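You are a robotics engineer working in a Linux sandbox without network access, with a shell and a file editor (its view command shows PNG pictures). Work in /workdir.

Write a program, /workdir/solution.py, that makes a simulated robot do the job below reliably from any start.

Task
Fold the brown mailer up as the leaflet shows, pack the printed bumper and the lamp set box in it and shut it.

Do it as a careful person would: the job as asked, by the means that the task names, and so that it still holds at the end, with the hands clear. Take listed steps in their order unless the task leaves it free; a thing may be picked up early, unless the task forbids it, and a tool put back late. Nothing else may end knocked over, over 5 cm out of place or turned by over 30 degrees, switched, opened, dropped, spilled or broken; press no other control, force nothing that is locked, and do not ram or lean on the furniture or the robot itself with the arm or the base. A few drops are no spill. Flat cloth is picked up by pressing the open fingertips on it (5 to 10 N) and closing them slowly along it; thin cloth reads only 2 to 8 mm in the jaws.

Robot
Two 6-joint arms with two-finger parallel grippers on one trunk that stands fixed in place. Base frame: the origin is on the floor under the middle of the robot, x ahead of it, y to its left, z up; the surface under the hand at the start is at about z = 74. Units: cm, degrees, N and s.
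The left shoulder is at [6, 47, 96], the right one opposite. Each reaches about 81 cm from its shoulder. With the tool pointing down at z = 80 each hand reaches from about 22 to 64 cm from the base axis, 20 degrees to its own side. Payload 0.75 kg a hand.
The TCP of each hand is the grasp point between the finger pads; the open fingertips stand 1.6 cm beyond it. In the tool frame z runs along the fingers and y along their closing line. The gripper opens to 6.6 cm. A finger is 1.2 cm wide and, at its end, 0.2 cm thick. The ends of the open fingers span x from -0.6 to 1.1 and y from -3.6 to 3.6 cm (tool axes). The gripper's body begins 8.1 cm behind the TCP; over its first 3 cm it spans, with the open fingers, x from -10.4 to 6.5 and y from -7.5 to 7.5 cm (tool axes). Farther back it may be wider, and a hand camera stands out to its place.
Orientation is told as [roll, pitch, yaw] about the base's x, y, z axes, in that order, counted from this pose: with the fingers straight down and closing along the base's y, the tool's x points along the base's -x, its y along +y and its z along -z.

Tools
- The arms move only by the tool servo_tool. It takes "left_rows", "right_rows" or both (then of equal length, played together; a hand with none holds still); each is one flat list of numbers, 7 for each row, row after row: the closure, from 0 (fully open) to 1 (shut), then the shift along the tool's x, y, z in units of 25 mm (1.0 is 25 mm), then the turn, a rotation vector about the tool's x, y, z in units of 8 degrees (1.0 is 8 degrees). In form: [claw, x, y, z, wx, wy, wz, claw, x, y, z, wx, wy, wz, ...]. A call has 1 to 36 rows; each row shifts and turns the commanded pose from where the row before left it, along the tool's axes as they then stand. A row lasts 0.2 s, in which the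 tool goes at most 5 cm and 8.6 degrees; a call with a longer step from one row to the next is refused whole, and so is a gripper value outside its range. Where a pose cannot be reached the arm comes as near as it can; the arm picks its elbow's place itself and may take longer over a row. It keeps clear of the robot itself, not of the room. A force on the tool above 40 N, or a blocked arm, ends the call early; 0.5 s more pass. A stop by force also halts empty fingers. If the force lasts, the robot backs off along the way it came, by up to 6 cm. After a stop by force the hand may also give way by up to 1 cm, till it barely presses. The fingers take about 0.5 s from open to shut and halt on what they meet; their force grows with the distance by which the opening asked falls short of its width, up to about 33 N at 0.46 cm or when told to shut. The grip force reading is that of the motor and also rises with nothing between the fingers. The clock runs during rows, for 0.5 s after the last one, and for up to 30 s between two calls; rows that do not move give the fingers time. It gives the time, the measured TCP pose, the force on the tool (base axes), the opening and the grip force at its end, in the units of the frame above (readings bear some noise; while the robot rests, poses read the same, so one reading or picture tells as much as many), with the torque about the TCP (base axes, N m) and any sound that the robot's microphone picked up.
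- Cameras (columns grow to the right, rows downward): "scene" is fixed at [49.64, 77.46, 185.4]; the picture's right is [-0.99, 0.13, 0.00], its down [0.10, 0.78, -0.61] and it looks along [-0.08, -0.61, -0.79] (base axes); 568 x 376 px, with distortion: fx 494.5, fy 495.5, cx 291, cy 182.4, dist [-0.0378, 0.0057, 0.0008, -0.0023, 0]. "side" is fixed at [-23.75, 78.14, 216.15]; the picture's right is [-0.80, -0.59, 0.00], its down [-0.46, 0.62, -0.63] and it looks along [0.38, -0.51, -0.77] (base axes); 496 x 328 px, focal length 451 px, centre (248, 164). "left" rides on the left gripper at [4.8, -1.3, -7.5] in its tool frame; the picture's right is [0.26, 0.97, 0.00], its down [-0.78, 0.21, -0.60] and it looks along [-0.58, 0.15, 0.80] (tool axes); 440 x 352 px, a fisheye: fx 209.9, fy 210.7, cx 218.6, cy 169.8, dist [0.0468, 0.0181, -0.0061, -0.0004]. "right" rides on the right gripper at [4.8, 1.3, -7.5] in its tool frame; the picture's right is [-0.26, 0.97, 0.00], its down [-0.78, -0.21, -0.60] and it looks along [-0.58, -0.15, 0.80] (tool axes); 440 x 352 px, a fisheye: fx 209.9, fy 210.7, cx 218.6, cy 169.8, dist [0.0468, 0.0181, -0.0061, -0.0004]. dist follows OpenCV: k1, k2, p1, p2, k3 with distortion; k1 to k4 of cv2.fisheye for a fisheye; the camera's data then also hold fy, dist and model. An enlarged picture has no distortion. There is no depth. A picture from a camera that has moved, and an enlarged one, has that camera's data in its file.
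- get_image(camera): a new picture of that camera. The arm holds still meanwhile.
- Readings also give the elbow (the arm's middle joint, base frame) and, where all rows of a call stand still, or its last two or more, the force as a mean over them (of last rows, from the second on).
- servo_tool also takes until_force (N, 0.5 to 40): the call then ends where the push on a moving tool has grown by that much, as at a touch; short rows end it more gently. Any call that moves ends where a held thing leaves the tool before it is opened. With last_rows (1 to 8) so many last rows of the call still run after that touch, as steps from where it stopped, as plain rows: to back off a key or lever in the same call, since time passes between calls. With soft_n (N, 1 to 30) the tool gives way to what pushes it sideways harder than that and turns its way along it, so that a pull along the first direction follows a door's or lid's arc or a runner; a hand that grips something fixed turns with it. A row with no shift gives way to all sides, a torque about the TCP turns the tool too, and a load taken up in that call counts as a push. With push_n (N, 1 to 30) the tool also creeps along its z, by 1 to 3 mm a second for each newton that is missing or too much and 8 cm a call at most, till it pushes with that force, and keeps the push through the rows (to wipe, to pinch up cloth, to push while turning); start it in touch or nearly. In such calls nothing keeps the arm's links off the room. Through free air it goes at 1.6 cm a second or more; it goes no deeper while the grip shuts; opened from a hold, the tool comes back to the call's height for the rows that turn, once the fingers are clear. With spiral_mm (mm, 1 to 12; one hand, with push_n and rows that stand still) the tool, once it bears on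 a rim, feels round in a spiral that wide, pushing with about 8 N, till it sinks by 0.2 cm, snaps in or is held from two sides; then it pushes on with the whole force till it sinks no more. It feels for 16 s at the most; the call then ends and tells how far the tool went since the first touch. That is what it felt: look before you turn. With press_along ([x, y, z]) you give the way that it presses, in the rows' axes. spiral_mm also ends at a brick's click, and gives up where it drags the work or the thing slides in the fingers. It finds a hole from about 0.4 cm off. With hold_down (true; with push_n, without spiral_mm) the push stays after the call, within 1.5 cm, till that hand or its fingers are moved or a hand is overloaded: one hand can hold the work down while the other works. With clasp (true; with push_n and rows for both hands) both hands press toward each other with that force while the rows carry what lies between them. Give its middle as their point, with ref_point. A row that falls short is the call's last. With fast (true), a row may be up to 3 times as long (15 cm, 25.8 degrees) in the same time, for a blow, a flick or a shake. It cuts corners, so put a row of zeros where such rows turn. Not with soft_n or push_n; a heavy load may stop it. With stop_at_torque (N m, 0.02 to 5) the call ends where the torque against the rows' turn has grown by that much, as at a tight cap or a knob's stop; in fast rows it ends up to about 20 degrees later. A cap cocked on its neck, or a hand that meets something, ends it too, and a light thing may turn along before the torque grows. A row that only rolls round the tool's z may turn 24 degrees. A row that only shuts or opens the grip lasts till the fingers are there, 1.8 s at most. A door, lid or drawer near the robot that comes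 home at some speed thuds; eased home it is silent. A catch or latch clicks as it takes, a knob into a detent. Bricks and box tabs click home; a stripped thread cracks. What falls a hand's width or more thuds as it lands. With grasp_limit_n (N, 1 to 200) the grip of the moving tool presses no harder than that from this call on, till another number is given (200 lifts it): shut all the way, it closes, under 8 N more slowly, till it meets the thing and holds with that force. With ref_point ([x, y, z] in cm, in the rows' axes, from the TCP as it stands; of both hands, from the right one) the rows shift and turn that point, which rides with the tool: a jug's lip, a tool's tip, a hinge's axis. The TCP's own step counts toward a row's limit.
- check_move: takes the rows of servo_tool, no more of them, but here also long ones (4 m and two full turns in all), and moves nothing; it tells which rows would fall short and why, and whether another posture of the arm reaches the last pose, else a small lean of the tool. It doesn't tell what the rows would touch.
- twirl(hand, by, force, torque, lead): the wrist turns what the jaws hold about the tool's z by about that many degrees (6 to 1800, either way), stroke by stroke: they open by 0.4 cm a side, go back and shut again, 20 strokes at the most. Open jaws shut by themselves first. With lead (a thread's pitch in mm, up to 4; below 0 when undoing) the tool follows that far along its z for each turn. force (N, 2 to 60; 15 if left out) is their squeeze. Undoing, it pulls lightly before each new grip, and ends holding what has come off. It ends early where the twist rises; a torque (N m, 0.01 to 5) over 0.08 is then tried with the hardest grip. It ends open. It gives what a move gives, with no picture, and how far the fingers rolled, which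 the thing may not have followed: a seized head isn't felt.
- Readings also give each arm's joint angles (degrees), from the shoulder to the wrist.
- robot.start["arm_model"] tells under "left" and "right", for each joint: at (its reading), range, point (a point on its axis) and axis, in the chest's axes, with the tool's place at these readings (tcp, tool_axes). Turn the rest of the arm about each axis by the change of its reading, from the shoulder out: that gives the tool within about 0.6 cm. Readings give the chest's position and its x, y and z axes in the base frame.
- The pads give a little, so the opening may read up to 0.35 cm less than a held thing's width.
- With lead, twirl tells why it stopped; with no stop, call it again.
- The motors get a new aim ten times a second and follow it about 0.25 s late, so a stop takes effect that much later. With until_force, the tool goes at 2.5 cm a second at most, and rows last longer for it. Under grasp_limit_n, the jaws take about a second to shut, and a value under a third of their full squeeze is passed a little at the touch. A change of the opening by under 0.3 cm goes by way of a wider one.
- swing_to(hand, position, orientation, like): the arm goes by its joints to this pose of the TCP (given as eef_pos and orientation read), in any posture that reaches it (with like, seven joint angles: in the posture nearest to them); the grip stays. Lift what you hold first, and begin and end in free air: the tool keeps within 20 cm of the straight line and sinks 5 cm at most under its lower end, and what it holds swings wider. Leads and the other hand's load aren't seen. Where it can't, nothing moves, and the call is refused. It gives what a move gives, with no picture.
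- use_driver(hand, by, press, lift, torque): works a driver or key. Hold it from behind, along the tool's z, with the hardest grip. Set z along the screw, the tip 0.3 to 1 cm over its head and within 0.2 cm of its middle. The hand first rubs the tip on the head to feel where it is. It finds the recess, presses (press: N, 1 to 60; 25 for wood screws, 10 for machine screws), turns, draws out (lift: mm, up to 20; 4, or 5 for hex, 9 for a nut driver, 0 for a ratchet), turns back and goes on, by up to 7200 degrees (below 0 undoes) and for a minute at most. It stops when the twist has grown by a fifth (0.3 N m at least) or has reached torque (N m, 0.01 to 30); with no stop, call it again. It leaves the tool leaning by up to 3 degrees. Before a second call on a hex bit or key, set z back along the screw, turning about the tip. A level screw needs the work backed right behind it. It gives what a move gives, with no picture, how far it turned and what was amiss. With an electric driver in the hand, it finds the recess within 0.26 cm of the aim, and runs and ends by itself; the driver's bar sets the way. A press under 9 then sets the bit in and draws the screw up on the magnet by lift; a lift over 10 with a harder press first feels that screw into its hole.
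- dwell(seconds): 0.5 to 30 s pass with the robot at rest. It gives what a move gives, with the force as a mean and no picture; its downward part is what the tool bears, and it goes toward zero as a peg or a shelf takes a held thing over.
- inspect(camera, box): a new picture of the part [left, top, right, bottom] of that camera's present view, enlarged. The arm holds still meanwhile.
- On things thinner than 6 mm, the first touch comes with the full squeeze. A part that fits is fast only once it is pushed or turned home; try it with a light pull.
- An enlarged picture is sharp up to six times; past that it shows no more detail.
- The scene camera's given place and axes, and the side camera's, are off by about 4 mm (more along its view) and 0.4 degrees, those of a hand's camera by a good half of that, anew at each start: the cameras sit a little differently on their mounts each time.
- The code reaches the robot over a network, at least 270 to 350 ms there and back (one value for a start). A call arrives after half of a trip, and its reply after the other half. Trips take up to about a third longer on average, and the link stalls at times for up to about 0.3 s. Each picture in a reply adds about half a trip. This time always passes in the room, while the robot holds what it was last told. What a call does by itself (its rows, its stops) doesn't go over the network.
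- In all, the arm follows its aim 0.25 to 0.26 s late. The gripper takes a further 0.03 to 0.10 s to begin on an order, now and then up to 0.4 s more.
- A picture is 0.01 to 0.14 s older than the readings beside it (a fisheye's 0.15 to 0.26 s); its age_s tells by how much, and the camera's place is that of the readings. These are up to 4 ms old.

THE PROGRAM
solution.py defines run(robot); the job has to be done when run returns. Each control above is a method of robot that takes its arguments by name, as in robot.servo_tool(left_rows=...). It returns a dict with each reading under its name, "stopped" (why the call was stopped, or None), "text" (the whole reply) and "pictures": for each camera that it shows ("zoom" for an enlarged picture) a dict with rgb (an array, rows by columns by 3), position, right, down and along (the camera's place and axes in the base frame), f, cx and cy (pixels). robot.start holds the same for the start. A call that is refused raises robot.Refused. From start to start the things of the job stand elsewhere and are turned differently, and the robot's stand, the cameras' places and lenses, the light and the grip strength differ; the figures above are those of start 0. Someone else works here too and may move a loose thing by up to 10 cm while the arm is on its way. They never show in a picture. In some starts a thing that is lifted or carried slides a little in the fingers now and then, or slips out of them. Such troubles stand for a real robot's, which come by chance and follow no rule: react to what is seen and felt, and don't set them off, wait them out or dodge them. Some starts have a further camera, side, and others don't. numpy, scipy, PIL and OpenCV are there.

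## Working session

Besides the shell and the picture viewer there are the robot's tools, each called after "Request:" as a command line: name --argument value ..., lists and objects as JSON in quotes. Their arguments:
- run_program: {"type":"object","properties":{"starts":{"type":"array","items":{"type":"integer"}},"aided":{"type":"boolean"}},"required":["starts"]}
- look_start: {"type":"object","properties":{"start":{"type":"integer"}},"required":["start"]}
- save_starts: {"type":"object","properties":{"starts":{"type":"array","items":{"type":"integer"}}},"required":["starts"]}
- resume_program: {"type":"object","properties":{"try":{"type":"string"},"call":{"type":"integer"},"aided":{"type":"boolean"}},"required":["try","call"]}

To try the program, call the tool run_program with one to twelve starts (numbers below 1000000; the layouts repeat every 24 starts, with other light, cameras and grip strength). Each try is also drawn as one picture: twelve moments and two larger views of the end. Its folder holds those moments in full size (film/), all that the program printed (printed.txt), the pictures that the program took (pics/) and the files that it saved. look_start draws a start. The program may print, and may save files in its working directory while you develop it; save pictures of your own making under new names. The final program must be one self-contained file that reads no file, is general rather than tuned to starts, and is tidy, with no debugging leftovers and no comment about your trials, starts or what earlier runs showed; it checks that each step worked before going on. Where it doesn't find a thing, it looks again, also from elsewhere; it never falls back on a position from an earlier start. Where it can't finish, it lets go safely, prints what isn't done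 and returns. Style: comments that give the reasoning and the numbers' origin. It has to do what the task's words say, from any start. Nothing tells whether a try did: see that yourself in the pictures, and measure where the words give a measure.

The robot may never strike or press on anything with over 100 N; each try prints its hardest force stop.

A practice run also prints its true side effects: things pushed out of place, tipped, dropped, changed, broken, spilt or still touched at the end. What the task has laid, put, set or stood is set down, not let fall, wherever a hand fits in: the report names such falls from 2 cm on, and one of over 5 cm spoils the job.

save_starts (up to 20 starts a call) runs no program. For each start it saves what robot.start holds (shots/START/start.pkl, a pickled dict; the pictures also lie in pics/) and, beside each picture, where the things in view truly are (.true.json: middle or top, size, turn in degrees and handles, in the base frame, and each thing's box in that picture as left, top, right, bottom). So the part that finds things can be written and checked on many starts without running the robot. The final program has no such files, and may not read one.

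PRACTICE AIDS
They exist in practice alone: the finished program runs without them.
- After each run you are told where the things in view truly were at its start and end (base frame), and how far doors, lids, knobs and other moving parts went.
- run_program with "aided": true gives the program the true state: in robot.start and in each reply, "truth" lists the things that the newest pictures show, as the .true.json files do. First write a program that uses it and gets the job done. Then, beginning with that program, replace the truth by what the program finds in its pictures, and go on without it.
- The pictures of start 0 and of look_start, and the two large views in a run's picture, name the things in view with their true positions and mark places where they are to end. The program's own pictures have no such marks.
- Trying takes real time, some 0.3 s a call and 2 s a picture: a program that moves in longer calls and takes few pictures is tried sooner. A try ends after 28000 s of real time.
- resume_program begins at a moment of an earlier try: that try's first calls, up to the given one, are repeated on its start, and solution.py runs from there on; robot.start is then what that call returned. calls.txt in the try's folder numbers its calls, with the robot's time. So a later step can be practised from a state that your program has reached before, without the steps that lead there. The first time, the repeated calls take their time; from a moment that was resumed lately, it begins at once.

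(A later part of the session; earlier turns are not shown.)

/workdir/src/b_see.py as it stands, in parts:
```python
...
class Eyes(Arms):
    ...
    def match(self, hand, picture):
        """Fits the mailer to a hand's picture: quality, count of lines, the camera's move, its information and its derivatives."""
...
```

```bash
cd /workdir && grep -c SKIP runs/069_start*/log.txt; grep -E "MODE|SKIP" runs/069_start*/log.txt | head -40; sed -n '/MARK fold_ears/,$p' runs/069_start0/log.txt | cut -c1-170 | head -120
```

```text
runs/069_start0/log.txt:0
runs/069_start11/log.txt:0
runs/069_start18/log.txt:0
runs/069_start19/log.txt:0
runs/069_start21/log.txt:13
runs/069_start22/log.txt:12
runs/069_start5/log.txt:0
runs/069_start6/log.txt:12
runs/069_start7/log.txt:7
runs/069_start8/log.txt:0
runs/069_start0/log.txt:MODE 
runs/069_start11/log.txt:MODE 
runs/069_start18/log.txt:MODE 
runs/069_start19/log.txt:MODE 
runs/069_start21/log.txt:MODE DTs
runs/069_start21/log.txt:   SKIP dragR
runs/069_start21/log.txt:   SKIP dragR
runs/069_start21/log.txt:   SKIP dragR
runs/069_start21/log.txt:   SKIP seatR
runs/069_start21/log.txt:   SKIP tiltL
runs/069_start21/log.txt:   SKIP tiltL
runs/069_start21/log.txt:   SKIP tiltL
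runs/069_start21/log.txt:   SKIP curl
runs/069_start21/log.txt:   SKIP curl
runs/069_start21/log.txt:   SKIP curl
runs/069_start21/log.txt:   SKIP curl
runs/069_start21/log.txt:   SKIP curl
runs/069_start21/log.txt:   SKIP curl
runs/069_start22/log.txt:MODE tds
runs/069_start22/log.txt:   SKIP tilt
runs/069_start22/log.txt:   SKIP tilt
runs/069_start22/log.txt:   SKIP tilt
runs/069_start22/log.txt:   SKIP drag
runs/069_start22/log.txt:   SKIP drag
runs/069_start22/log.txt:   SKIP seat
runs/069_start22/log.txt:   SKIP curl
runs/069_start22/log.txt:   SKIP curl
runs/069_start22/log.txt:   SKIP curl
runs/069_start22/log.txt:   SKIP curl
runs/069_start22/log.txt:   SKIP curl
runs/069_start22/log.txt:   SKIP curl
runs/069_start5/log.txt:MODE 
runs/069_start6/log.txt:MODE tds
runs/069_start6/log.txt:   SKIP tilt
runs/069_start6/log.txt:   SKIP tilt
runs/069_start6/log.txt:   SKIP tilt
runs/069_start6/log.txt:   SKIP drag
runs/069_start6/log.txt:   SKIP drag
runs/069_start6/log.txt:   SKIP seat
runs/069_start6/log.txt:   SKIP curl
MARK fold_ears 212
   clock 415.7
213 nudge:3 |r 5.4,-10.3,12.1 e0.2,0.0,0.1 F-14,-5,4 w6.62 |box -0.2,-0.1 0
214 nudge:4 |r 1.2,-10.4,12.0 e0.1,-0.1,-0.0 F15,4,-8 w6.62 |box -0.2,-0.1 0 B93 Rw3 lid2
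215 nudge:5 |r 3.4,-10.5,11.9 e-0.1,-0.2,-0.1 F-15,-3,5 w6.62 |box -0.2,-0.2 0 B88
216 nudge:6 |r 4.7,-17.2,12.0 e-0.0,-0.2,0.0 F15,3,-8 w6.62 |box -0.2,-0.2 0
   STATE B88 F87 Lbe100 Lfe96 Lw1 Rbe100 Rfe100 Rw2 lid2 (array([41.5, -1.5, 74.2]), 2.0, 0)
217 over:2 |r -4.0,-20.2,14.2 e-0.0,-0.2,0.2 F0,-2,-9 w6.62 |box -0.2,-0.2 0
218 inspect_side:1 |r 0.1,-20.2,13.0 e0.1,-0.2,-0.0 F-12,-6,2 w6.62 |box -0.2,-0.2 0
219 look r ok q0.64 n29 m-0.2,0.4,-0.1 r0.5,0.2,-0.1 |box -0.3,0.2 0.2
220 side_wall:7 |r -2.9,-19.9,14.1 e-0.1,0.1,0.1 F5,3,-7 w6.62 |box -0.3,0.2 0
221 lift_edge:12 |r -2.7,-18.8,0.3 e0.1,0.0,0.2 F3,3,12 w6.62 |box -0.3,0.2 0
222 lift_edge:12 |r -2.7,-18.8,0.3 e0.1,0.0,0.5 F0,-1,20 w6.62 |box -0.3,0.2 0
223 lift_edge:20 |r -3.1,-17.2,0.3 e0.0,-0.3,-0.0 F-12,-11,5 w6.62 |box -0.3,0.2 -1 Lfe95
224 lift_edge:20 |r -3.1,-17.1,0.3 e0.0,-0.7,-0.1 F-14,-17,8 w6.62 |box -0.2,0.2 -1
225 lift_edge:30 |r -2.8,-14.4,5.3 e0.3,-0.4,0.3 F-4,-6,-3 w6.62 |box -0.2,0.2 0 Ri48 Rt12
226 lift_edge:31 |r -3.0,-17.3,0.7 e-0.2,0.2,0.0 F-12,-9,4 w6.62 |box -0.1,0.2 0 Ri20 Rt-1
227 lift_edge:32 |r -2.8,-14.2,3.4 e-0.0,-0.2,-0.1 F-4,-7,-4 w6.62 |box -0.1,0.2 0 Ri47 Rt11
   edge dy -0.35
228 side_wall:9 |r -2.8,-15.2,3.3 e0.0,0.1,-0.1 F13,10,-1 w0.15 |box -0.1,0.2 0 Ri68 Ro3
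229 side_wall:21 |r -2.8,-8.3,9.4 e0.0,0.0,0.4 F-14,-14,6 w0.16 |box -0.1,0.2 0 Ri8 Ro89 Rt-2
230 side_wall:26 |r -1.0,-10.4,5.4 e-0.0,-0.0,-0.1 F-4,-4,4 w3.47 |box -0.1,0.2 0 Ri31 Ro56 Rt4
231 side_wall:27 |r -0.9,-8.9,6.0 e0.1,-0.3,-0.1 F-12,-13,2 w3.04 |box -0.1,0.2 0 Ro72
232 side_wall:28 |r -0.8,-10.3,5.5 e0.1,-0.2,-0.3 F15,13,-2 w0.23 |box -0.1,0.2 0 Ri7 Rt5
233 side_wall:33 |r -1.1,-10.9,5.4 e-0.2,0.2,0.1 F-14,-12,5 w0.23 |box -0.3,0.1 -1 t1 Lfe93 Ri8 Ro66 Rt19
234 side_wall:33 |r -1.0,-11.9,4.9 e-0.1,0.2,0.1 F-13,-12,4 w0.22 |box -0.3,0.1 -1 t1 Ro54 Rt40
235 side_wall:33 |r -1.0,-12.8,4.1 e-0.1,0.1,-0.0 F-14,-15,5 w0.23 |box -0.3,0.1 -1 Ro42 Rt61 !! rcam~Rw 0.9@0/3; rcam~lid 0.8@2/3
237 side_wall:35 |r -0.9,-12.5,3.7 e-0.1,-0.1,-0.3 F13,15,-7 w3.05 |box -0.3,0.0 -1 Ri26 Ro39 Rt32 !! rcam~Rw 0.8@0/3
238 side_wall:36 |r -2.7,-20.6,12.2 e0.1,0.1,0.0 F10,7,-3 w3.44 |box -0.3,0.0 -1
239 roll:8 |r -1.5,-10.4,6.4 e-0.2,-0.3,-0.2 F-13,-12,3 w3.22 |box -0.2,0.0 -1 Ri40 Ro73 Rt45
240 roll:13 |r -1.5,-9.1,6.4 e-0.2,-0.2,-0.1 F-12,-12,4 w2.80 |box -0.2,0.0 -1 Ro82 Rt48
241 roll:13 |r -1.5,-8.3,5.8 e-0.1,0.1,0.1 F-13,-9,7 w2.37 |box -0.2,0.0 -1 Ri50 Ro86 Rt58
242 roll:13 |r -1.4,-8.1,5.3 e-0.1,0.1,0.3 F-10,-9,8 w2.20 |box -0.2,0.0 -1 Rbe97 Rfe94 Ri56 Rt70
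243 roll:13 |r -1.4,-8.1,4.5 e-0.0,-0.0,0.3 F-7,-7,5 w2.00 |box -0.2,0.0 -1 Rbe89 Rfe89 Ri87 Rt66
244 roll:13 |r -1.5,-7.8,3.4 e-0.1,-0.0,0.1 F-11,-10,3 w2.39 |box -0.2,0.0 -1 Ri90 Ro88
245 roll:13 |r -1.5,-7.7,2.5 e-0.1,-0.1,0.0 F-11,-13,4 w2.78 |box -0.2,0.0 -1
246 roll:13 |r -1.6,-7.5,1.8 e-0.2,-0.1,-0.0 F-10,-12,5 w2.89 |box -0.2,0.0 -1 Ri93
247 roll:17 |r -1.7,-8.1,1.3 e-0.3,-0.4,-0.5 F11,12,-8 w2.52 |box -0.2,0.0 -1 Ri100 Rt68
248 roll:17 |r -1.7,-8.1,1.4 e-0.3,-0.2,-0.4 F7,11,-9 w2.01 |box -0.2,0.0 -1 Ri104 Ro89
249 roll:17 |r -1.7,-8.1,1.4 e-0.3,-0.0,-0.4 F11,14,-8 w1.62 |box -0.2,0.0 -1 Ri106
250 roll:17 |r -1.7,-8.4,1.4 e-0.3,-0.1,-0.4 F13,15,-7 w1.26 |box -0.2,0.0 -1 Ri112
251 roll:17 |r -1.8,-8.3,1.4 e-0.4,0.2,-0.4 F13,20,-3 w0.91 |box -0.3,-0.1 -1
252 roll:18 |r -1.7,-8.4,1.4 e-0.3,0.2,0.7 F-18,-18,17 w0.93 |box -0.3,-0.1 -1 Lfe91
253 roll:21 |r -1.8,-8.5,0.5 e-0.4,-0.0,-0.1 F-6,-6,5 w1.33 |box -0.3,-0.1 -1 Ri114 Rt65
254 roll:17 |r -1.7,-8.5,1.3 e-0.3,-0.2,-0.5 F12,17,-8 w1.34 |box -0.3,-0.2 -1 Ri116 Rt62
255 roll:17 |r -1.8,-8.4,1.3 e-0.3,0.1,-0.5 F14,18,-4 w0.87 |box -0.3,-0.2 -1
256 roll:18 |r -1.6,-8.4,1.3 e-0.2,0.1,0.6 F-16,-16,14 w0.95 |box -0.2,-0.2 -1 F85
257 roll:21 |r -1.7,-8.4,1.3 e-0.3,0.1,0.6 F-1,-2,1 w1.34 |box -0.2,-0.2 -1
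258 roll:17 |r -1.6,-8.5,1.3 e-0.2,-0.2,-0.5 F14,16,-7 w1.35 |box -0.2,-0.2 -1
259 roll:17 |r -1.7,-8.4,1.3 e-0.3,0.1,-0.5 F14,18,-4 w0.91 |box -0.3,-0.3 -1 Ri118
260 roll:18 |r -1.6,-8.5,1.3 e-0.2,0.0,0.6 F-15,-14,12 w0.95 |box -0.2,-0.3 -1
261 roll:21 |r -1.6,-8.5,1.3 e-0.2,0.1,0.6 F-1,-2,-0 w1.34 |box -0.2,-0.3 -1 Ri116
262 roll:22 |r -1.6,-8.7,0.7 e-0.2,-0.2,-0.5 F13,16,-8 w3.07 |box -0.2,-0.3 -1 Lfe90 Ri111 Rt59
263 roll:23 |r -1.7,-8.8,7.0 e-0.3,-0.3,-0.5 F7,8,-6 w0.00 |box -0.2,-0.3 -1 Ri70 Ro52 Rt38
264 roll:26 |r 0.2,-8.2,7.4 e0.2,0.3,0.1 F13,15,-5 w0.00 |box -0.2,-0.3 -1
265 roll:27 |r 0.2,-8.1,6.2 e0.2,0.4,0.6 F1,2,9 w0.00 |box -0.2,-0.3 -1 Ri80 Ro50 Rt41
266 roll:28 |r -1.3,-15.9,9.6 e0.1,0.1,0.6 F13,10,-2 w2.99 |box -0.2,-0.3 -1 Ri70 Rt38
267 roll:32 |r -1.2,-7.6,5.9 e0.2,-0.0,0.2 F-12,-12,2 w3.39 |box -0.2,-0.3 -1 Ro87
268 roll:13 |r -1.2,-7.8,5.8 e0.3,0.0,0.2 F6,5,2 w2.54 |box -0.2,-0.3 -1 B87 Rbe94 Rfe93 Ro90
269 roll:13 |r -1.2,-8.0,5.7 e0.3,0.1,0.4 F-12,-12,2 w2.21 |box -0.2,-0.3 -1 Ri72 Rt40
270 roll:13 |r -1.1,-8.1,5.5 e0.2,0.2,0.5 F-12,-11,3 w2.21 |box -0.2,-0.3 -1 Ri77 Ro88 Rt43
271 roll:13 |r -1.0,-8.0,4.7 e0.4,0.1,0.5 F-11,-12,4 w2.04 |box -0.2,-0.2 -1 Rbe91 Rfe91 Ri94 Ro89 Rt48 Rw1
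272 roll:13 |r -1.0,-7.8,3.7 e0.5,-0.1,0.4 F-12,-15,4 w2.13 |box -0.2,-0.2 -1 Ri100 Rt53
273 roll:13 |r -1.0,-7.6,3.0 e0.4,0.0,0.5 F-11,-15,3 w2.68 |box -0.2,-0.2 -1 Ri98
274 roll:13 |r -1.0,-7.4,2.2 e0.4,0.0,0.4 F-12,-15,4 w2.94 |box -0.2,-0.2 -1 Ri100
275 roll:17 |r -1.0,-7.6,1.9 e0.4,0.0,0.1 F14,13,-1 w2.59 |box -0.1,-0.2 -1 Lfe88 Rbe89 Ri104
276 roll:17 |r -1.1,-7.9,1.9 e0.3,0.0,0.1 F10,11,-8 w2.00 |box -0.1,-0.1 0 Ri110 Rt55
277 roll:17 |r -1.1,-8.0,2.0 e0.3,0.1,0.2 F15,15,-7 w1.66 |box -0.1,-0.1 0 Ri112 Rt57
278 roll:17 |r -1.1,-8.2,2.0 e0.3,0.1,0.1 F14,14,-8 w1.17 |box -0.1,-0.1 0 Ri117
279 roll:17 |r -1.2,-8.3,2.0 e0.2,0.2,0.2 F16,17,-3 w0.84 |box -0.1,-0.2 -1 Ri119 Rt60
280 roll:18 |r -1.0,-8.4,1.9 e0.3,0.1,1.3 F-16,-19,16 w0.90 |box -0.1,-0.1 0 Ri118 Rt62
281 roll:21 |r -1.1,-8.3,1.9 e0.3,0.2,1.3 F-2,-2,0 w1.32 |box -0.1,-0.1 0 Ri115
282 roll:17 |r -1.3,-8.2,2.0 e0.2,0.1,0.2 F13,17,-8 w1.33 |box -0.1,-0.1 -1 Rt59
283 roll:17 |r -1.2,-8.3,2.0 e0.2,0.2,0.2 F13,16,-3 w0.85 |box -0.1,-0.1 -1 Ri119
284 roll:18 |r -1.1,-8.3,2.0 e0.3,0.2,1.3 F-19,-19,15 w0.88 |box 0.0,-0.1 0 Ri116 Rt63
285 roll:21 |r -1.1,-8.3,2.0 e0.3,0.2,1.3 F-2,-2,-0 w1.26 |box 0.0,-0.1 0 Ri114
286 roll:17 |r -1.2,-8.1,1.8 e0.2,0.1,-0.1 F13,16,-2 w1.34 |box 0.0,-0.1 0 Lfe87 Rt60
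287 roll:17 |r -1.3,-8.3,1.8 e0.1,0.2,-0.0 F15,16,-4 w0.84 |box 0.0,-0.1 0 Ri118 Rt61
288 roll:18 |r -1.1,-8.3,1.7 e0.3,0.2,1.1 F-16,-18,14 w0.88 |box 0.1,0.0 0
289 roll:21 |r -1.1,-8.4,1.0 e0.3,0.2,0.4 F-11,-12,4 w1.33 |box 0.1,0.0 0 Ri116
290 roll:22 |r -1.3,-8.3,1.2 e0.1,0.2,0.0 F13,17,-6 w3.02 |box 0.1,0.0 0 Ri111 Rt56
291 roll:23 |r -1.4,-8.5,7.7 e-0.0,-0.0,0.2 F11,12,-6 w0.00 |box 0.0,-0.1 0 Rfe88 Ri71 Ro52 Rt38
292 roll:26 |r 0.1,-8.3,7.3 e0.1,0.2,0.0 F13,15,-5 w0.00 |box 0.0,-0.1 0
293 roll:27 |r 0.1,-8.1,6.1 e0.1,0.4,0.5 F0,2,10 w0.00 |box 0.0,-0.1 0 Rfe91 Ri80 Rt41
294 roll:28 |r -1.1,-15.7,8.9 e0.3,0.3,-0.1 F14,10,-3 w3.00 |box 0.0,-0.1 0 Ri71 Rt38
295 roll:32 |r -1.4,-7.6,5.7 e0.1,-0.1,-0.0 F-12,-13,1 w3.40 |box 0.0,-0.1 0 Rbe92 Rfe98 Ro85
296 roll:13 |r -1.3,-7.7,5.7 e0.2,0.1,0.1 F5,5,3 w2.50 |box 0.0,-0.1 0 Ro89
297 roll:13 |r -1.2,-7.9,5.5 e0.2,0.1,0.2 F-12,-12,3 w2.18 |box 0.0,-0.1 0 Ri77 Rt42
298 roll:13 |r -1.1,-8.0,5.1 e0.2,0.2,0.2 F-12,-10,3 w2.21 |box 0.0,-0.1 0 Lfe85 Ri84 Ro87 Rt44
299 roll:13 |r -1.0,-7.9,4.4 e0.4,0.2,0.1 F-4,-6,6 w1.78 |box 0.1,-0.1 0 Rbe93 Rfe92 Ri101 Ro90 Rt51
300 roll:13 |r -0.9,-7.7,3.5 e0.5,0.1,0.2 F-10,-12,5 w2.35 |box 0.1,-0.1 0 Rbe92 Ri100 Ro88
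301 roll:13 |r -1.0,-7.5,2.7 e0.4,0.0,0.2 F-12,-15,3 w2.73 |box 0.1,-0.1 0 Rbe90 Rfe90 Rt53
302 roll:13 |r -1.1,-7.4,1.9 e0.3,0.0,0.1 F-12,-15,3 w2.92 |box 0.1,-0.1 0 Ri103
303 roll:17 |r -1.2,-7.5,1.7 e0.2,0.1,-0.2 F14,15,-7 w2.49 |box 0.1,0.0 0 Ri106
304 roll:17 |r -1.1,-7.8,1.7 e0.3,0.1,-0.1 F9,9,-6 w2.00 |box 0.1,0.0 0 Ri110 Rt56
305 roll:17 |r -1.1,-8.0,1.7 e0.3,0.1,-0.1 F6,7,-7 w1.63 |box 0.2,0.0 1 Lfe84 Ri114 Rt58
306 roll:17 |r -1.1,-8.2,1.7 e0.3,0.1,-0.1 F13,14,-7 w1.12 |box 0.2,0.0 0 Ri118 Ro90
307 roll:17 |r -1.1,-8.2,1.7 e0.3,0.3,-0.1 F9,11,-2 w0.91 |box 0.2,0.0 0 Rt60
308 roll:18 |r -1.1,-8.3,1.6 e0.3,0.2,1.0 F-19,-21,15 w0.94 |box 0.2,0.0 0
309 roll:21 |r -1.1,-8.2,1.7 e0.3,0.3,1.0 F-2,-2,1 w1.33 |box 0.2,0.0 0
310 roll:17 |r -1.3,-8.1,1.7 e0.1,0.2,-0.1 F5,7,-7 w1.31 |box 0.2,0.0 0 Ri116 Rt58
311 roll:17 |r -1.2,-8.2,1.7 e0.2,0.3,-0.2 F14,16,-2 w0.83 |box 0.2,0.0 0 Ri119 Rt60
312 roll:18 |r -1.1,-8.2,1.6 e0.3,0.3,1.0 F-19,-21,17 w0.90 |box 0.2,0.0 1 Lfe82 Ri117 Rt63
313 roll:21 |r -1.1,-8.2,1.6 e0.3,0.3,1.0 F-2,-2,1 w1.30 |box 0.3,0.0 1 Ri115
314 roll:17 |r -1.3,-8.0,1.6 e0.1,0.2,-0.2 F13,16,-2 w1.33 |box 0.3,0.0 1 Rt59
315 roll:17 |r -1.3,-8.2,1.6 e0.1,0.3,-0.2 F15,17,-4 w0.84 |box 0.3,0.0 1 Ri119 Rt61
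316 roll:18 |r -1.2,-8.3,1.6 e0.2,0.3,0.9 F-20,-20,16 w0.92 |box 0.3,0.0 1 Ri118 Rt62
317 roll:21 |r -1.2,-8.3,1.6 e0.2,0.3,1.0 F-0,-1,-0 w1.31 |box 0.3,0.0 1 Ri116
318 roll:22 |r -1.2,-8.2,1.1 e0.2,0.3,-0.1 F13,17,-7 w3.00 |box 0.3,0.0 1 Ri110 Rt58
319 roll:23 |r -1.4,-8.5,7.2 e0.0,-0.0,-0.3 F12,13,-5 w0.01 |box 0.3,0.0 1 Rfe88 Ri71 Ro52 Rt38
320 roll:26 |r 0.1,-8.3,7.6 e0.1,0.2,0.3 F13,15,-4 w0.01 |box 0.3,0.0 1
321 roll:27 |r 0.1,-8.2,6.1 e0.1,0.3,0.5 F2,3,7 w0.01 |box 0.3,0.0 1 Ri80 Ro50 Rt41
322 roll:28 |r -1.1,-15.5,9.7 e0.3,0.5,0.7 F14,9,-4 w3.00 |box 0.3,0.0 0 Ri71 Rt38
323 roll:32 |r -1.3,-7.6,5.9 e0.2,-0.1,0.2 F-11,-12,2 w3.43 |box 0.3,0.0 0 Lfe80 Rfe90 Ro84
324 roll:13 |r -1.2,-7.8,5.9 e0.2,0.1,0.3 F4,3,3 w2.56 |box 0.3,0.0 0 Ro88
325 roll:13 |r -1.2,-7.9,5.7 e0.3,0.1,0.4 F-12,-12,2 w2.16 |box 0.3,0.0 0 Ri74 Rt40
326 roll:13 |r -1.1,-8.1,5.4 e0.3,0.2,0.5 F-13,-11,4 w2.16 |box 0.3,0.0 0 Ri79 Ro86 Rt44
327 roll:13 |r -1.0,-7.9,4.7 e0.3,0.2,0.5 F-11,-11,6 w2.02 |box 0.3,0.0 0 Ri96 Ro88 Rt47
328 roll:13 |r -1.0,-7.6,3.9 e0.4,0.1,0.6 F-12,-13,4 w2.28 |box 0.3,0.0 0 Ro90 Rt51
329 roll:13 |r -1.1,-7.5,2.9 e0.3,0.0,0.5 F-12,-14,4 w2.58 |box 0.3,0.0 0 Ri102
```

```bash
cd /workdir && cat dev/devlib.py; sed -n '/MARK pack_both/,$p' runs/069_start6/log.txt | cut -c1-170
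```

```text
# ---------------------------------------------------------------- dev only
from scipy.spatial import cKDTree
import sys
SHORT={'front wall':'F','back wall':'B','lid':'lid','tuck flap':'tuck'}
for s_ in('left','right'):
    for a_,b_ in(('front ear','fe'),('back ear','be'),('outer wall','o'),('wall top','t'),('inner wall','i'),('lid wing','w')): SHORT[s_+' '+a_]=s_[0].upper()+b_
def _grid(xs,ys,ds,st=1.2):
    g=[np.linspace(a,b,max(2,int(np.ceil(abs(b-a)/st))+1)) for a,b in(xs,ys,ds)]
    G=np.stack(np.meshgrid(*g,indexing='ij'),-1); m=np.ones(G.shape[:3],bool); m[1:-1,1:-1,1:-1]=0
    return G[m]*[1,1,-1]
BODYP={'rail':np.r_[_grid((-2.2,2.0),(-7.5,7.5),(9,11.5)),_grid((-3.3,3.3),(-3.5,3.5),(9,11.5))],'cam':_grid((4.1,6.5),(-2.5,2.5),(8.7,11)),
       'big':np.r_[_grid((-10.9,-6.5),(-2.5,2.5),(10.5,15.5)),_grid((-6.5,-3),(-2,2),(13,15.5))],'wrist':_grid((-3,3),(-3,3),(11.5,23),1.5)}
def hand_pts(h,tip,R,gap):
    o={k:tip+v@R.T for k,v in BODYP.items()}
    f=[(x,s*(gap/2+y),-d) for d in np.arange(3,9.1,1) for s in(1,-1) for x in np.linspace(-min(3,.55+.38*d),min(3,.55+.28*d),4) for y in(.087*d,min(2.6,.2+.43*d))]
    o['fing']=tip+np.array(f)@R.T
    q,_=ik(h,tip,R); az,up=np.radians([-SIDE[h]*q[0],q[1]+11.31]); E=np.array([6,47*SIDE[h],96])+UPPER*np.array([np.sin(up)*np.cos(az),np.sin(up)*np.sin(az),np.cos(up)])
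    W=tip-R@TIP-HAND*R[:,2]; u=unit(W-E); a=unit(np.cross(u,[0,0,1])); c=np.cross(u,a)
    o['arm']=np.array([E+(W-E)*t+2.8*(a*np.cos(k)+c*np.sin(k)) for t in np.linspace(0,1,12) for k in np.arange(6)*1.047])
    return o
def panel_pts(A):
    g=lambda k:A.get(k,0.)
    def rect(T,x0,x1,y0,y1,keep=None):
        p=_grid((x0,x1),(y0,y1),(0,0),0.9)
        if keep: p=p[keep(p)]
        return p@T[0].T+T[1]
    def hinge(T,ax,pt,a):
        R=Rot.from_rotvec(np.radians(a)*np.array(ax,float)).as_matrix(); pt=np.array(pt,float); return T[0]@R,T[0]@(pt-R@pt)+T[1]
    I=(np.eye(3),np.array([0,0,.15])); F=hinge(I,(0,1,0),(-5.15,0,0),g('F')); B=hinge(I,(0,-1,0),(5.15,0,0),g('B')); L=hinge(B,(0,-1,0),(10.93,0,0),g('lid')); K=hinge(L,(0,-1,0),(20.9,0,0),g('tuck'))
    o={'F':rect(F,-10.92,-5.15,-8.5,8.5),'B':rect(B,5.15,10.93,-8.5,8.5),'lid':rect(L,10.93,20.9,-7.7,7.7),'tuck':rect(K,20.9,26,-7.5,7.5)}
    for n,s in(('L',1),('R',-1)):
        o[n+'fe']=rect(hinge(F,(s,0,0),(0,8.5*s,0),g(n+'fe')),-10.7,-5.5,8.5*s,13*s); o[n+'be']=rect(hinge(B,(s,0,0),(0,8.5*s,0),g(n+'be')),5.5,10.7,8.5*s,13*s)
        o[n+'w']=rect(hinge(L,(s,0,0),(0,7.7*s,0),g(n+'w')),11.2,20.5,7.7*s,12*s,lambda p:abs(p[:,1])-7.7<(p[:,0]-11)*.9)
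        O=hinge(I,(s,0,0),(0,8.82*s,0),g(n+'o')); T=hinge(O,(s,0,0),(0,14.63*s,0),g(n+'t')); N=hinge(T,(s,0,0),(0,15.31*s,0),g(n+'i'))
        o[n+'o']=rect(O,-5.15,5.15,8.82*s,14.63*s); o[n+'i']=rect(N,-4.9,4.9,15.31*s,20.9*s)
    return o
class Dev:
    """mixin: logs, truth, clearance"""
    def __init__(s,robot):
        s.log=open('log.txt','a'); s.ang={}; s.n=0; s.true=None; s.items={}; s.tag=''; s.quiet=False; s.warn=[]; s.told=set(); s.mock=type(robot).__name__=='M'; s.shown={}
        s.cams=dict(robot.start.get('pictures',{})); super().__init__(robot); s.take(robot.start); s.shown=dict(s.ang)
    def L(s,*a): print(*a,file=s.log,flush=True)
    def take(s,r):
        tr=r.get('truth',[])
        if isinstance(tr,dict): tr=tr['things']
        for t in tr:
            n=t['name'].replace('brown mailer ','')
            if n in SHORT: s.ang[SHORT[n]]=t['now']
            elif t['name']=='brown mailer': s.true=(np.array(t['centre']),(t['yaw']+90+180)%360-180,t['tilt'])
            else: s.items[n]=t
    def sync(s):
        if s.true is not None: s.origin=np.r_[s.true[0][:2],TABLE]; s.heading=s.true[1]
    def call(s,name,**k):
        r=super().call(name,**k); s.n+=1; s.take(r)
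        if r.get('stopped') or 'short' in r.get('text',''): s.L('   STOP',s.n,r.get('stopped'),[l[:200] for l in r['text'].split('\n') if 'short' in l])
        for l in r.get('text','').split('\n'):
            if l and not l.startswith(('clock','left_','right_','chest','stopped','truth')) and l[:25] not in s.told: s.L('   TEXT',s.n,l[:250]); s.told|={l[:25]}-{l[:25]*('heard' in l or 'click' in l and not s.mock or 'force' in l)}
        return r
    def follow(s,steps,**k):
        f=sys._getframe(1)
        while f.f_code.co_name in('follow','move','go','both','step','carry','<genexpr>'): f=f.f_back
        tag=f'{f.f_code.co_name}:{f.f_lineno-f.f_code.co_firstlineno}'
        w=[]; N=len(next(iter(steps.values()))); hh=(99,''); tb=(99,'')
        for h in steps:
            Q=[ik(h,*s.pose(h,g)) for g in steps[h]]; q=np.array([x[0] for x in Q]); d=max(x[1] for x in Q)
            if d>59.8 or abs(q[:,5]).max()>168 or abs(q[:,3]).max()>168 or q[:,1].max()>68 or q[:,4].min()<8 or q[:,4].max()>122 or q[:,2].max()>165: w.append(f'IK {h[0]} d{d:.1f} {q.min(0).round().astype(int).tolist()} {q.max(0).round().astype(int).tolist()}')
        for i in sorted(set(range(0,N,2 if s.mock else 99))|{N-1}):
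            Pn={}
            for h in SIDE:
                g=steps[h][i] if h in steps else s.goal[h]; Pn[h]=hand_pts(h,*s.pose(h,g),g[7])
            nm={h:np.concatenate([[k_]*len(v) for k_,v in Pn[h].items()]) for h in SIDE}; A={h:np.vstack(list(Pn[h].values())) for h in SIDE}
            d,j=cKDTree(A['left']).query(A['right'],distance_upper_bound=4); m=d.argmin()
            if d[m]<hh[0]: hh=(d[m],f"{nm['left'][j[m]]}/{nm['right'][m]}@{i}/{N}")
            for h in steps:
                m=A[h][:,2].argmin()
                if nm[h][m]!='fing' and A[h][m,2]-TABLE<tb[0]: tb=(A[h][m,2]-TABLE,h[0]+nm[h][m])
        if hh[0]<2.2: w.append(f'HH {hh[0]:.1f} {hh[1]}')
        if tb[0]<1.0: w.append(f'TB {tb[0]:.1f} {tb[1]}')
        if s.true is not None:
            pp=panel_pts(s.ang); Rb=rot('Z',s.true[1]); ob=np.r_[s.true[0][:2],TABLE]
            pn=np.concatenate([[n]*len(p) for n,p in pp.items()]); T=cKDTree(np.vstack(list(pp.values()))); worst={}
            for i in sorted(set(range(0,N,2 if s.mock else 4))|{N-1}):
                for h in steps:
                    for k_,v in hand_pts(h,*s.pose(h,steps[h][i]),steps[h][i][7]).items():
                        pl=np.maximum(v[:,0]-17.5,v[:,2]-84).min()
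                        if pl<1: worst[h[0]+k_+'~plat']=min(worst.get(h[0]+k_+'~plat',(9,0)),(pl,i))
                        if k_=='fing': continue
                        d,j=T.query((v-ob)@Rb,distance_upper_bound=3); m=d.argmin()
                        if d[m]<0.9: n=f'{h[0]}{k_}~{pn[j[m]]}'; worst[n]=min(worst.get(n,(9,0)),(d[m],i))
            w+=[f'{n} {d:.1f}@{i}/{N}' for n,(d,i) in worst.items()]
        ok=super().follow(steps,**k)
        if tag or w or not ok or any(abs(v-s.shown.get(k,0))>3 for k,v in s.ang.items()): s.status(tag,list(steps),w)
        return ok
    def status(s,tag,hands=(),w=()):
        r=s.reply; t=f"{s.n} {tag}"; f=lambda v,n=1:','.join(f'{x:.{n}f}' for x in v)
        for h in hands:
            p,R=s.read(h); Z=rot('Z',-s.heading)
            t+=f" |{h[0]} {f(s.local(p))} e{f(Z@(p-s.goal[h][:3]))} F{f(Z@r[h+'_contact_force'],0)} w{r[h+'_width']:.2f}"
        if s.true is not None:
            t+=f" |box {f(s.local(s.true[0])[:2])} {s.true[1]-s.heading:.0f}"+(f" t{s.true[2]}" if s.true[2] else '')
            t+=''.join(f' {k}{v:.0f}' for k,v in sorted(s.ang.items()) if abs(v-s.shown.get(k,0))>1.4)
            s.shown.update({k:v for k,v in s.ang.items() if abs(v-s.shown.get(k,0))>1.4})
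        s.L(t+(' !! '+'; '.join(w) if w else ''))
    def state(s): s.L('   STATE',' '.join(f'{k}{v:.0f}' for k,v in sorted(s.ang.items()) if abs(v)>.9),s.true)
    def zoom(s,cam,p,half):
        if cam not in s.cams:
            try: s.cams[cam]=s.call('get_image',camera=cam)['pictures'][cam]
            except Exception: return
        c=s.cams[cam];d=s.world(p)-c['position'];z=d@c['along']
        u=c['cx']+c['f']*(d@c['right'])/z;v=c['cy']+c['f']*(d@c['down'])/z;w=half*c['f']/z
        H,Wd=c['rgb'].shape[:2]
        r=s.call('inspect',camera=cam,box=[int(max(0,u-1.5*w)),int(max(0,v-w)),int(min(Wd,u+1.5*w)),int(min(H,v+w))])
        cv2.imwrite(f'z{s.n:03d}.png',r['pictures']['zoom']['rgb'][:,:,::-1])
    def pic(s,cam):
        r=s.call('get_image',camera=cam); cv2.imwrite(f'z{s.n:03d}.png',r['pictures'][cam]['rgb'][:,:,::-1])
MARK pack_both 405
   clock 791.8
406 inspect_tray:2 |l 0.1,19.6,13.3 e0.1,-0.4,0.3 F13,-8,-3 w6.57 |r -0.3,-20.0,13.2 e-0.3,-0.0,0.2 F0,2,-5 w6.60 |box -0.2,0.0 -0
408 look l ok q0.96 n29 m0.1,-0.2,0.2 r0.6,-0.2,-0.2 |box -0.2,-0.1 -0.4
408 look r ok q1.00 n30 m-0.1,0.1,0.2 r-0.3,-0.0,0.1 |box -0.2,-0.0 -0.4
409 over:2 |r -3.7,-20.1,14.0 e0.3,-0.1,-0.0 F7,4,-4 w6.60 |box -0.2,-0.0 -0
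410 hold_rim:4 |r 0.3,-8.6,8.6 e0.3,-0.2,-0.4 F-12,-6,4 w6.60 |box -0.2,-0.0 -0
411 hold_rim:6 |r 0.0,-8.5,6.4 e0.0,-0.1,-0.0 F3,0,5 w6.60 |box -0.2,-0.0 -0
412 pressed |r 0.2,-8.2,6.3 e0.2,0.3,-0.1 F-11,-8,20 w6.60 |box 0.0,0.2 -0
413 shut:15 |l 14.5,15.2,13.9 e-0.2,0.2,-0.4 F-17,3,4 w5.81 |box 0.0,0.2 -0
414 shut:17 |l 14.6,1.9,14.0 e-0.1,-0.1,-0.3 F-19,11,5 w5.81 |box 0.1,0.2 -0
415 shut:18 |l 4.5,1.9,14.8 e0.2,-0.1,-0.4 F16,-9,-6 w5.80 |box 0.1,0.3 -0 B86 Rbe91 Rw84 lid15 tuck62 !! lrail~tuck 0.9@9/10
416 shut:22 |l -1.1,2.0,13.0 e0.8,0.0,-0.0 F2,2,-5 w6.21 |box 0.0,0.3 -0 B91 Ri90 Rt89 Rw89 lid40 tuck59
   SKIP curl
   SKIP curl
   SKIP curl
   SKIP curl
   SKIP curl
   SKIP curl
417 shut:26 |l -3.6,1.9,9.0 e0.6,-0.1,0.0 F-10,12,2 w6.21 |box 0.1,0.3 -0 lid74
418 shut:28 |l -3.9,1.9,7.4 e0.6,-0.1,-0.1 F-10,16,4 w6.16 |box 0.1,0.3 -0 lid85
419 shut:28 |l -4.0,1.8,7.0 e0.7,-0.2,0.5 F10,-13,2 w6.19 |box 0.1,0.3 -0 tuck52
420 shut:28 |l -4.0,1.9,6.7 e0.7,-0.1,1.1 F8,-8,8 w6.15 |box 0.1,0.4 -0 tuck50
422 shut:30 |l -4.0,2.0,7.2 e0.6,-0.0,0.0 F-9,11,3 w6.22 |box 0.2,0.3 -0 tuck49
423 shut:31 |l -4.0,2.1,11.8 e0.6,0.1,-0.4 F0,-0,-6 w6.16 |box 0.2,0.3 -0 lid52
424 is_shut:2 |l 0.4,20.0,13.1 e0.4,-0.0,0.1 F11,-8,-3 w6.49 |box 0.2,0.3 -0
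425 is_shut False
   STATE B91 F91 Lbe90 Lfe90 Li98 Lo90 Lt81 Lw94 Rbe91 Rfe90 Ri90 Ro90 Rt89 Rw89 lid52 tuck49 (array([37.7, -0.8, 74.1]), 1.0, 0)
426 shut:20 |l 0.3,1.8,18.3 e0.1,-0.2,-0.3 F-13,11,3 w6.49 |box 0.2,0.3 -0
427 shut:22 |l -1.9,2.0,12.9 e-0.0,0.0,-0.1 F1,0,-7 w6.49 |box 0.2,0.3 -0
428 shut:25 |l -2.3,2.0,11.8 e0.1,0.0,-0.1 F1,-1,-7 w5.92 |box 0.2,0.3 -0
429 shut:25 |l -2.5,2.2,10.9 e-0.1,0.2,-0.2 F12,-17,-3 w5.38 |box 0.2,0.3 -0 lid55 tuck56
430 shut:25 |l -2.5,2.1,10.3 e-0.4,0.1,-0.0 F8,-15,-2 w4.63 |box 0.2,0.3 -0 lid59 tuck75
431 shut:25 |l -2.2,2.0,9.6 e-0.4,0.0,-0.1 F5,-13,-2 w3.79 |box 0.3,0.3 -1 B84 lid70 tuck87
432 shut:25 |l -2.7,2.0,8.8 e-0.4,-0.0,0.1 F-3,-0,9 w3.81 |box 0.3,0.3 -1 lid77 tuck82
433 shut:25 |l -3.0,1.9,8.2 e-0.5,-0.1,0.6 F-6,3,12 w3.76 |box 0.5,0.3 -2 lid82 tuck74
434 shut:26 |l -3.9,2.1,9.1 e0.3,0.1,0.2 F-11,12,3 w6.36 |box 0.5,0.3 -2 B87 tuck59
435 shut:28 |l -4.2,2.0,7.8 e0.4,-0.0,0.3 F-5,10,5 w6.32 |box 0.5,0.3 -2 lid87 tuck56
436 shut:28 |l -4.3,2.0,7.3 e0.4,-0.0,0.8 F10,-14,-0 w6.37 |box 0.5,0.3 -2 lid88 tuck44
437 shut:28 |l -4.3,2.0,6.9 e0.4,-0.0,1.3 F8,-9,5 w6.32 |box 0.5,0.3 -2 tuck43
439 shut:30 |l -4.4,2.0,7.5 e0.2,-0.0,0.3 F-10,13,3 w6.38 |box 0.6,0.3 -1 tuck45
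440 shut:31 |l -4.3,2.3,12.2 e0.3,0.3,-0.0 F-0,-0,-8 w6.38 |box 0.6,0.4 -1 lid56 tuck47
441 is_shut:2 |l 0.0,20.2,13.3 e0.0,0.2,0.3 F12,-9,-3 w6.38 |box 0.6,0.4 -1 lid54
442 is_shut False
   STATE B88 F91 Lbe90 Lfe90 Li98 Lo90 Lt81 Lw94 Rbe91 Rfe90 Ri90 Ro90 Rt89 Rw89 lid54 tuck47 (array([38.1, -0.7, 74.1]), 0.0, 0)
443 shut:20 |l 0.4,2.0,18.5 e0.2,-0.0,-0.1 F-13,12,3 w6.38 |box 0.6,0.4 -2
444 shut:22 |l -1.9,2.1,13.0 e-0.1,0.1,0.0 F1,-2,-6 w6.38 |box 0.6,0.4 -2
445 shut:25 |l -2.4,2.1,12.1 e-0.1,0.1,0.2 F-1,1,-7 w5.94 |box 0.6,0.4 -2
446 shut:25 |l -2.6,2.2,11.0 e-0.3,0.2,-0.1 F13,-17,-3 w5.35 |box 0.6,0.4 -2 lid57 tuck50
447 shut:25 |l -2.5,2.1,10.4 e-0.4,0.1,0.1 F7,-11,-3 w4.63 |box 0.6,0.4 -2 lid60 tuck68
448 shut:25 |l -2.2,2.1,9.8 e-0.4,0.1,0.0 F6,-14,-2 w3.83 |box 0.6,0.4 -2 B85 lid66 tuck83
449 shut:25 |l -2.6,2.0,8.7 e-0.4,0.0,0.0 F0,0,5 w3.83 |box 0.6,0.4 -2 lid74
450 shut:25 |l -3.0,2.0,8.1 e-0.4,0.0,0.5 F-4,3,11 w3.81 |box 0.6,0.4 -2 lid79 tuck79
451 shut:26 |l -4.1,2.1,9.2 e0.1,0.1,0.2 F-7,8,3 w6.28 |box 0.6,0.4 -2 B87 lid80 tuck58
452 shut:28 |l -4.5,2.0,7.9 e0.1,0.0,0.3 F-9,13,4 w6.28 |box 0.6,0.4 -2 lid86 tuck57
453 shut:28 |l -4.7,2.0,7.3 e0.0,-0.0,0.8 F10,-14,1 w6.27 |box 0.6,0.4 -2 B88 tuck48
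454 shut:28 |l -4.6,1.9,6.9 e0.0,-0.1,1.3 F7,-9,4 w6.23 |box 0.6,0.4 -2 lid88 tuck44
456 shut:30 |l -4.7,2.0,7.5 e-0.1,0.0,0.3 F-10,13,3 w6.25 |box 0.6,0.4 -2 tuck46
457 shut:31 |l -4.6,2.4,12.2 e-0.0,0.4,0.0 F1,-0,-8 w6.25 |box 0.6,0.4 -2 lid57
458 is_shut:2 |l -0.2,20.1,13.2 e-0.2,0.1,0.2 F12,-9,-4 w6.54 |box 0.7,0.5 -2 lid55
459 is_shut False
   STATE B89 F91 Lbe90 Lfe90 Li98 Lo90 Lt81 Lw94 Rbe91 Rfe90 Ri90 Ro90 Rt89 Rw89 lid55 tuck47 (array([38.2, -0.6, 74.1]), -1.0, 0)
460 shut:20 |l -0.0,2.0,18.7 e-0.1,0.0,0.1 F-12,10,2 w6.30 |box 0.7,0.5 -2
461 shut:22 |l -1.9,2.1,12.8 e-0.0,0.1,-0.2 F1,-0,-8 w6.30 |box 0.7,0.5 -2
462 shut:25 |l -2.3,2.0,12.0 e0.1,0.0,0.1 F7,-7,-5 w5.96 |box 0.7,0.5 -2
463 shut:25 |l -2.4,2.1,10.8 e-0.1,0.1,-0.2 F13,-18,-2 w5.33 |box 0.7,0.5 -2 lid57 tuck53
464 shut:25 |l -2.4,2.0,10.3 e-0.2,0.0,0.0 F8,-16,-2 w4.63 |box 0.7,0.5 -2 lid60 tuck68
465 shut:25 |l -2.2,2.0,9.9 e-0.4,-0.0,0.1 F6,-16,-2 w3.83 |box 0.7,0.5 -2 B84 lid67 tuck79
466 shut:25 |l -2.5,2.0,8.7 e-0.3,0.0,-0.0 F-1,-1,6 w3.82 |box 0.7,0.5 -2 lid74 tuck83
467 shut:25 |l -2.9,1.9,8.2 e-0.3,-0.1,0.5 F-6,3,11 w3.80 |box 0.7,0.5 -2 lid79 tuck79
468 shut:26 |l -4.0,2.1,9.1 e0.2,0.1,0.2 F-12,12,2 w6.37 |box 0.7,0.5 -2 B88 lid80 tuck59
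469 shut:28 |l -4.3,2.0,7.8 e0.3,0.0,0.2 F-8,13,4 w6.35 |box 0.7,0.5 -2 lid87 tuck56
470 shut:28 |l -4.5,2.0,7.2 e0.2,-0.0,0.7 F10,-13,0 w6.32 |box 0.7,0.5 -2 B89 tuck46
471 shut:28 |l -4.5,1.8,6.8 e0.2,-0.2,1.2 F5,-9,3 w6.24 |box 0.7,0.5 -2
473 shut:30 |l -4.4,2.0,7.5 e0.2,0.0,0.3 F-10,14,3 w6.23 |box 0.7,0.5 -2
474 shut:31 |l -4.3,2.3,12.2 e0.3,0.3,-0.0 F-0,-1,-8 w6.23 |box 0.7,0.5 -2 lid55
475 is_shut:2 |l 0.1,20.0,13.4 e0.1,-0.0,0.4 F11,-8,-4 w6.54 |box 0.7,0.5 -2
476 is_shut False
   STATE B90 F91 Lbe90 Lfe90 Li98 Lo90 Lt81 Lw94 Rbe91 Rfe90 Ri90 Ro90 Rt89 Rw89 lid55 tuck47 (array([38.2, -0.6, 74.1]), -1.0, 0)
   STOP 477 stopped in row 1 (right hand): the force on the tool changed by as much as was asked; the commanded pose now lies on the row's line, as far along as the tool 
477 relax:3 |r 0.7,-7.9,6.3 e0.0,0.0,0.0 F-1,-2,-0 w6.60 |box 0.7,0.5 -2
478 close:8 |r 0.7,-8.0,11.2 e-0.0,-0.0,-0.1 F-1,0,-8 w6.60 |box 0.7,0.5 -2
479 over:2 |r -4.1,-20.1,14.0 e-0.1,-0.1,0.0 F8,6,-5 w6.60 |box 0.7,0.5 -2
481 is_shut:2 |l -0.1,20.0,12.9 e-0.1,-0.0,-0.1 F-8,7,2 w6.54 |box 0.7,0.5 -2
482 is_shut False
   STATE B90 F91 Lbe90 Lfe90 Li98 Lo90 Lt81 Lw94 Rbe91 Rfe90 Ri90 Ro90 Rt89 Rw89 lid55 tuck47 (array([38.2, -0.6, 74.1]), -1.0, 0)
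UNFINISHED the lid does not stay shut
   STATE B90 F91 Lbe90 Lfe90 Li98 Lo90 Lt81 Lw94 Rbe91 Rfe90 Ri90 Ro90 Rt89 Rw89 lid55 tuck47 (array([38.2, -0.6, 74.1]), -1.0, 0)
   TEXT 483 3.10 times; it has an f, cx and cy of its own
484 withdraw:6 |l -0.1,19.9,12.9 e0.0,-0.1,0.0 F-6,6,2 w6.54 |box 0.7,0.5 -2
485 withdraw:6 |r -4.2,-20.1,14.2 e0.0,-0.0,0.0 F7,6,-5 w6.60 |box 0.7,0.5 -2
```

```bash
cd /workdir && cat > dev/rolls.py <<'E'
import re,sys,glob
for f in sorted(sum((glob.glob(f'runs/{r}_start*/log.txt') for r in sys.argv[1:]),[])):
    A={}; cur=None; out=[]
    for l in open(f):
        for k,v in re.findall(r' (F|B|[LR](?:o|t|i|fe|be))(-?\d+)(?= |$)',l.split('|box')[-1].split('!!')[0] if '|box' in l else l if 'STATE' in l else ''): A[k]=int(v)
        m=re.match(r'(\d+) (roll|side_wall):(\d+) \|(\w) (\S+) e(\S+)',l)
        if 'click' in l and cur is not None: cur.append('CLICK')
        if 'SKIP' in l and cur is not None and cur[-1]!='skip': cur.append('skip')
        if 'STOP' in l and cur is not None: cur.append('STOP')
        if 'STATE' in l and cur and len(cur)>1: out.append(' '.join(cur[:26])); cur=None
        if m:
            H=m[4].upper()
            if cur is None: cur=[f"{f[5:-8].replace('_start',':')} {H} F{A.get('F')} B{A.get('B')}"]
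            t=f"{A.get(H+'o',0)}/{A.get(H+'t',0)}/{A.get(H+'i',0)}"
            if m[2]=='roll' and int(m[3])<=27 and (not cur[-1].endswith(t)): cur.append({'8':'p','13':'w','17':'c','18':'d'}.get(m[3],'_')+t)
    if cur: out.append(' '.join(cur[:26]))
    for o in out: print(o[:260])
E
python3 dev/rolls.py 069
```

```text
069:0 R F87 B88 p73/45/40 w82/48/40 w86/58/50 w86/70/56 w86/66/87 w88/66/90 w88/66/93 c88/68/100 c89/68/104 c89/68/106 c89/68/112 _89/65/114 c89/62/116 c89/62/118 _89/62/116 _89/59/111 _52/38/70 _50/41/80 w90/38/70 w90/40/72 w88/43/77 w89/48/94 w89/53/100 w89/
069:11 R F86 B88 p80/43/39 w89/44/39 w91/61/46 w91/61/51 STOP w87/82/61 w90/91/55 w90/94/57 w90/96/57 c89/96/64 c89/89/75 c89/74/98 c89/69/111 CLICK d90/81/99 _90/81/97
069:11 L F89 B87 p82/45/33 w90/45/33 w90/60/41 w90/68/47 STOP w90/92/50 w90/98/48 w90/98/51 w90/98/53 STOP c90/98/59 c90/98/63 c90/91/72 c90/84/83 c90/71/109 CLICK d90/82/99
069:18 R F87 B87 p76/51/30 w85/51/30 w90/63/37 w90/76/42 w88/94/45 w88/97/51 w88/97/56 w88/97/59 c88/97/63 c88/90/74 c88/80/89 STOP CLICK c88/80/99 d90/80/99
069:18 L F89 B86 p84/43/33 w90/47/33 w90/63/45 w90/70/54 w90/93/54 w89/96/54 w89/96/56 STOP c89/96/63 c89/88/76 c89/77/93 STOP CLICK c90/80/99 d90/82/99 _90/82/97
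069:19 R F87 B88 p71/52/42 w81/56/43 w85/66/52 w87/66/70 STOP w87/80/74 w87/83/71 w87/84/71 c89/86/75 STOP c89/76/91 STOP c89/70/105 c90/69/111 d90/76/104 _90/78/102 CLICK d90/80/100 _90/85/94
069:19 L F89 B88 p82/47/37 w90/47/37 w90/65/46 w90/72/53 w90/93/53 w90/98/53 w89/98/53 w90/98/57 STOP c90/92/69 STOP c90/81/85 c90/81/90 STOP CLICK c90/81/99 c90/82/99 _90/82/96
069:21 R F87 B86 p79/49/39 w87/49/39 w91/68/45 w89/72/54 w89/93/57 w89/96/57 w89/96/60 STOP c90/90/70 c89/90/74 c89/85/80 STOP c89/70/107 c89/70/109 skip _89/76/103 c89/78/103 skip _89/78/100 CLICK c89/81/100 skip _89/81/99 skip
069:21 L F90 B85 skip p91/3/27 w91/12/27 w91/80/27 w86/78/47 w88/91/56 w88/94/61 c88/94/66 c88/89/76 c88/76/94 STOP c88/79/100 CLICK c88/79/100 d90/81/100 _90/81/98 _90/82/97
069:22 R F88 B86 skip p91/5/20 w91/17/20 w91/73/20 w91/82/31 w89/94/42 w89/98/54 w89/98/56 w89/98/58 STOP c89/98/62 c89/91/73 c89/82/86 c89/72/102 c89/71/109 CLICK d89/80/100 _89/84/95
069:22 L F90 B86 p79/46/35 w88/48/35 w90/62/42 w88/74/50 STOP w90/92/50 w90/98/50 w90/98/54 w90/98/56 STOP c90/94/64 c90/91/72 c90/87/78 c90/76/95 c90/71/109 skip _90/77/102 CLICK c90/80/100 skip _90/80/100 skip
069:5 R F86 B87 p82/37/24 w90/37/24 w90/57/33 w90/69/39 w89/89/47 w89/97/50 w89/97/54 w89/97/57 c89/97/63 c89/92/71 c89/80/89 STOP c89/70/108 c89/72/108 CLICK d90/80/100
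069:5 L F89 B86 p86/39/20 w91/48/20 w91/71/27 w91/87/30 w91/96/41 w89/96/55 w89/96/58 c89/86/75 STOP c89/82/82 STOP STOP c89/77/94 STOP c89/70/108 c89/75/105 CLICK d89/80/100 _89/80/99
069:6 R F87 B87 skip p91/3/24 w91/10/24 w92/62/24 w92/84/11 STOP w92/82/14 _72/54/25 _66/62/32 _66/74/39 w88/72/38 w88/77/42 w88/79/47 w89/97/49 w89/97/54 w89/97/55 w89/97/60 c89/90/74 c89/78/91 STOP c89/71/105 c89/71/110 CLICK d89/80/101 _89/84/95
069:6 L F90 B86 p85/48/28 w91/56/28 w91/69/42 w89/76/48 STOP w89/85/60 w90/94/56 w89/94/51 w89/96/51 c89/96/58 c89/92/70 c89/86/80 STOP c89/70/109 c89/75/105 skip _89/78/102 CLICK c89/81/100 skip _89/81/100 skip
069:7 R F86 B87 p80/47/23 w89/50/23 w91/73/29 w91/82/38 w88/97/47 w88/97/57 w88/97/61 c88/97/64 STOP c88/71/104 STOP c88/71/109 c90/71/109 skip _90/76/103 c90/78/103 skip _90/78/101 CLICK c90/80/101 skip _90/80/99 skip
069:7 L F89 B86 skip p91/7/23 w91/17/23 w91/72/30 w89/84/38 w89/95/54 w89/95/53 w89/97/59 w89/98/59 STOP c89/98/62 c89/82/85 STOP c89/70/105 c89/70/109 CLICK d89/80/101 _89/82/98
069:8 R F89 B84 p84/44/27 w91/49/27 w91/66/37 w91/79/42 STOP w89/92/55 w89/92/52 w90/94/57 w90/94/60 STOP c90/92/66 c89/92/72 c89/86/80 c89/72/101 c89/74/106 CLICK d90/81/100 _90/81/98
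069:8 L F89 B84 p88/51/30 w91/59/33 w91/72/41 w91/81/48 w91/91/70 w91/91/63 w89/91/63 STOP c89/85/75 c89/84/83 STOP c89/70/108 c89/71/108 d90/78/103 c90/78/101 c90/79/101 CLICK d90/79/101
```

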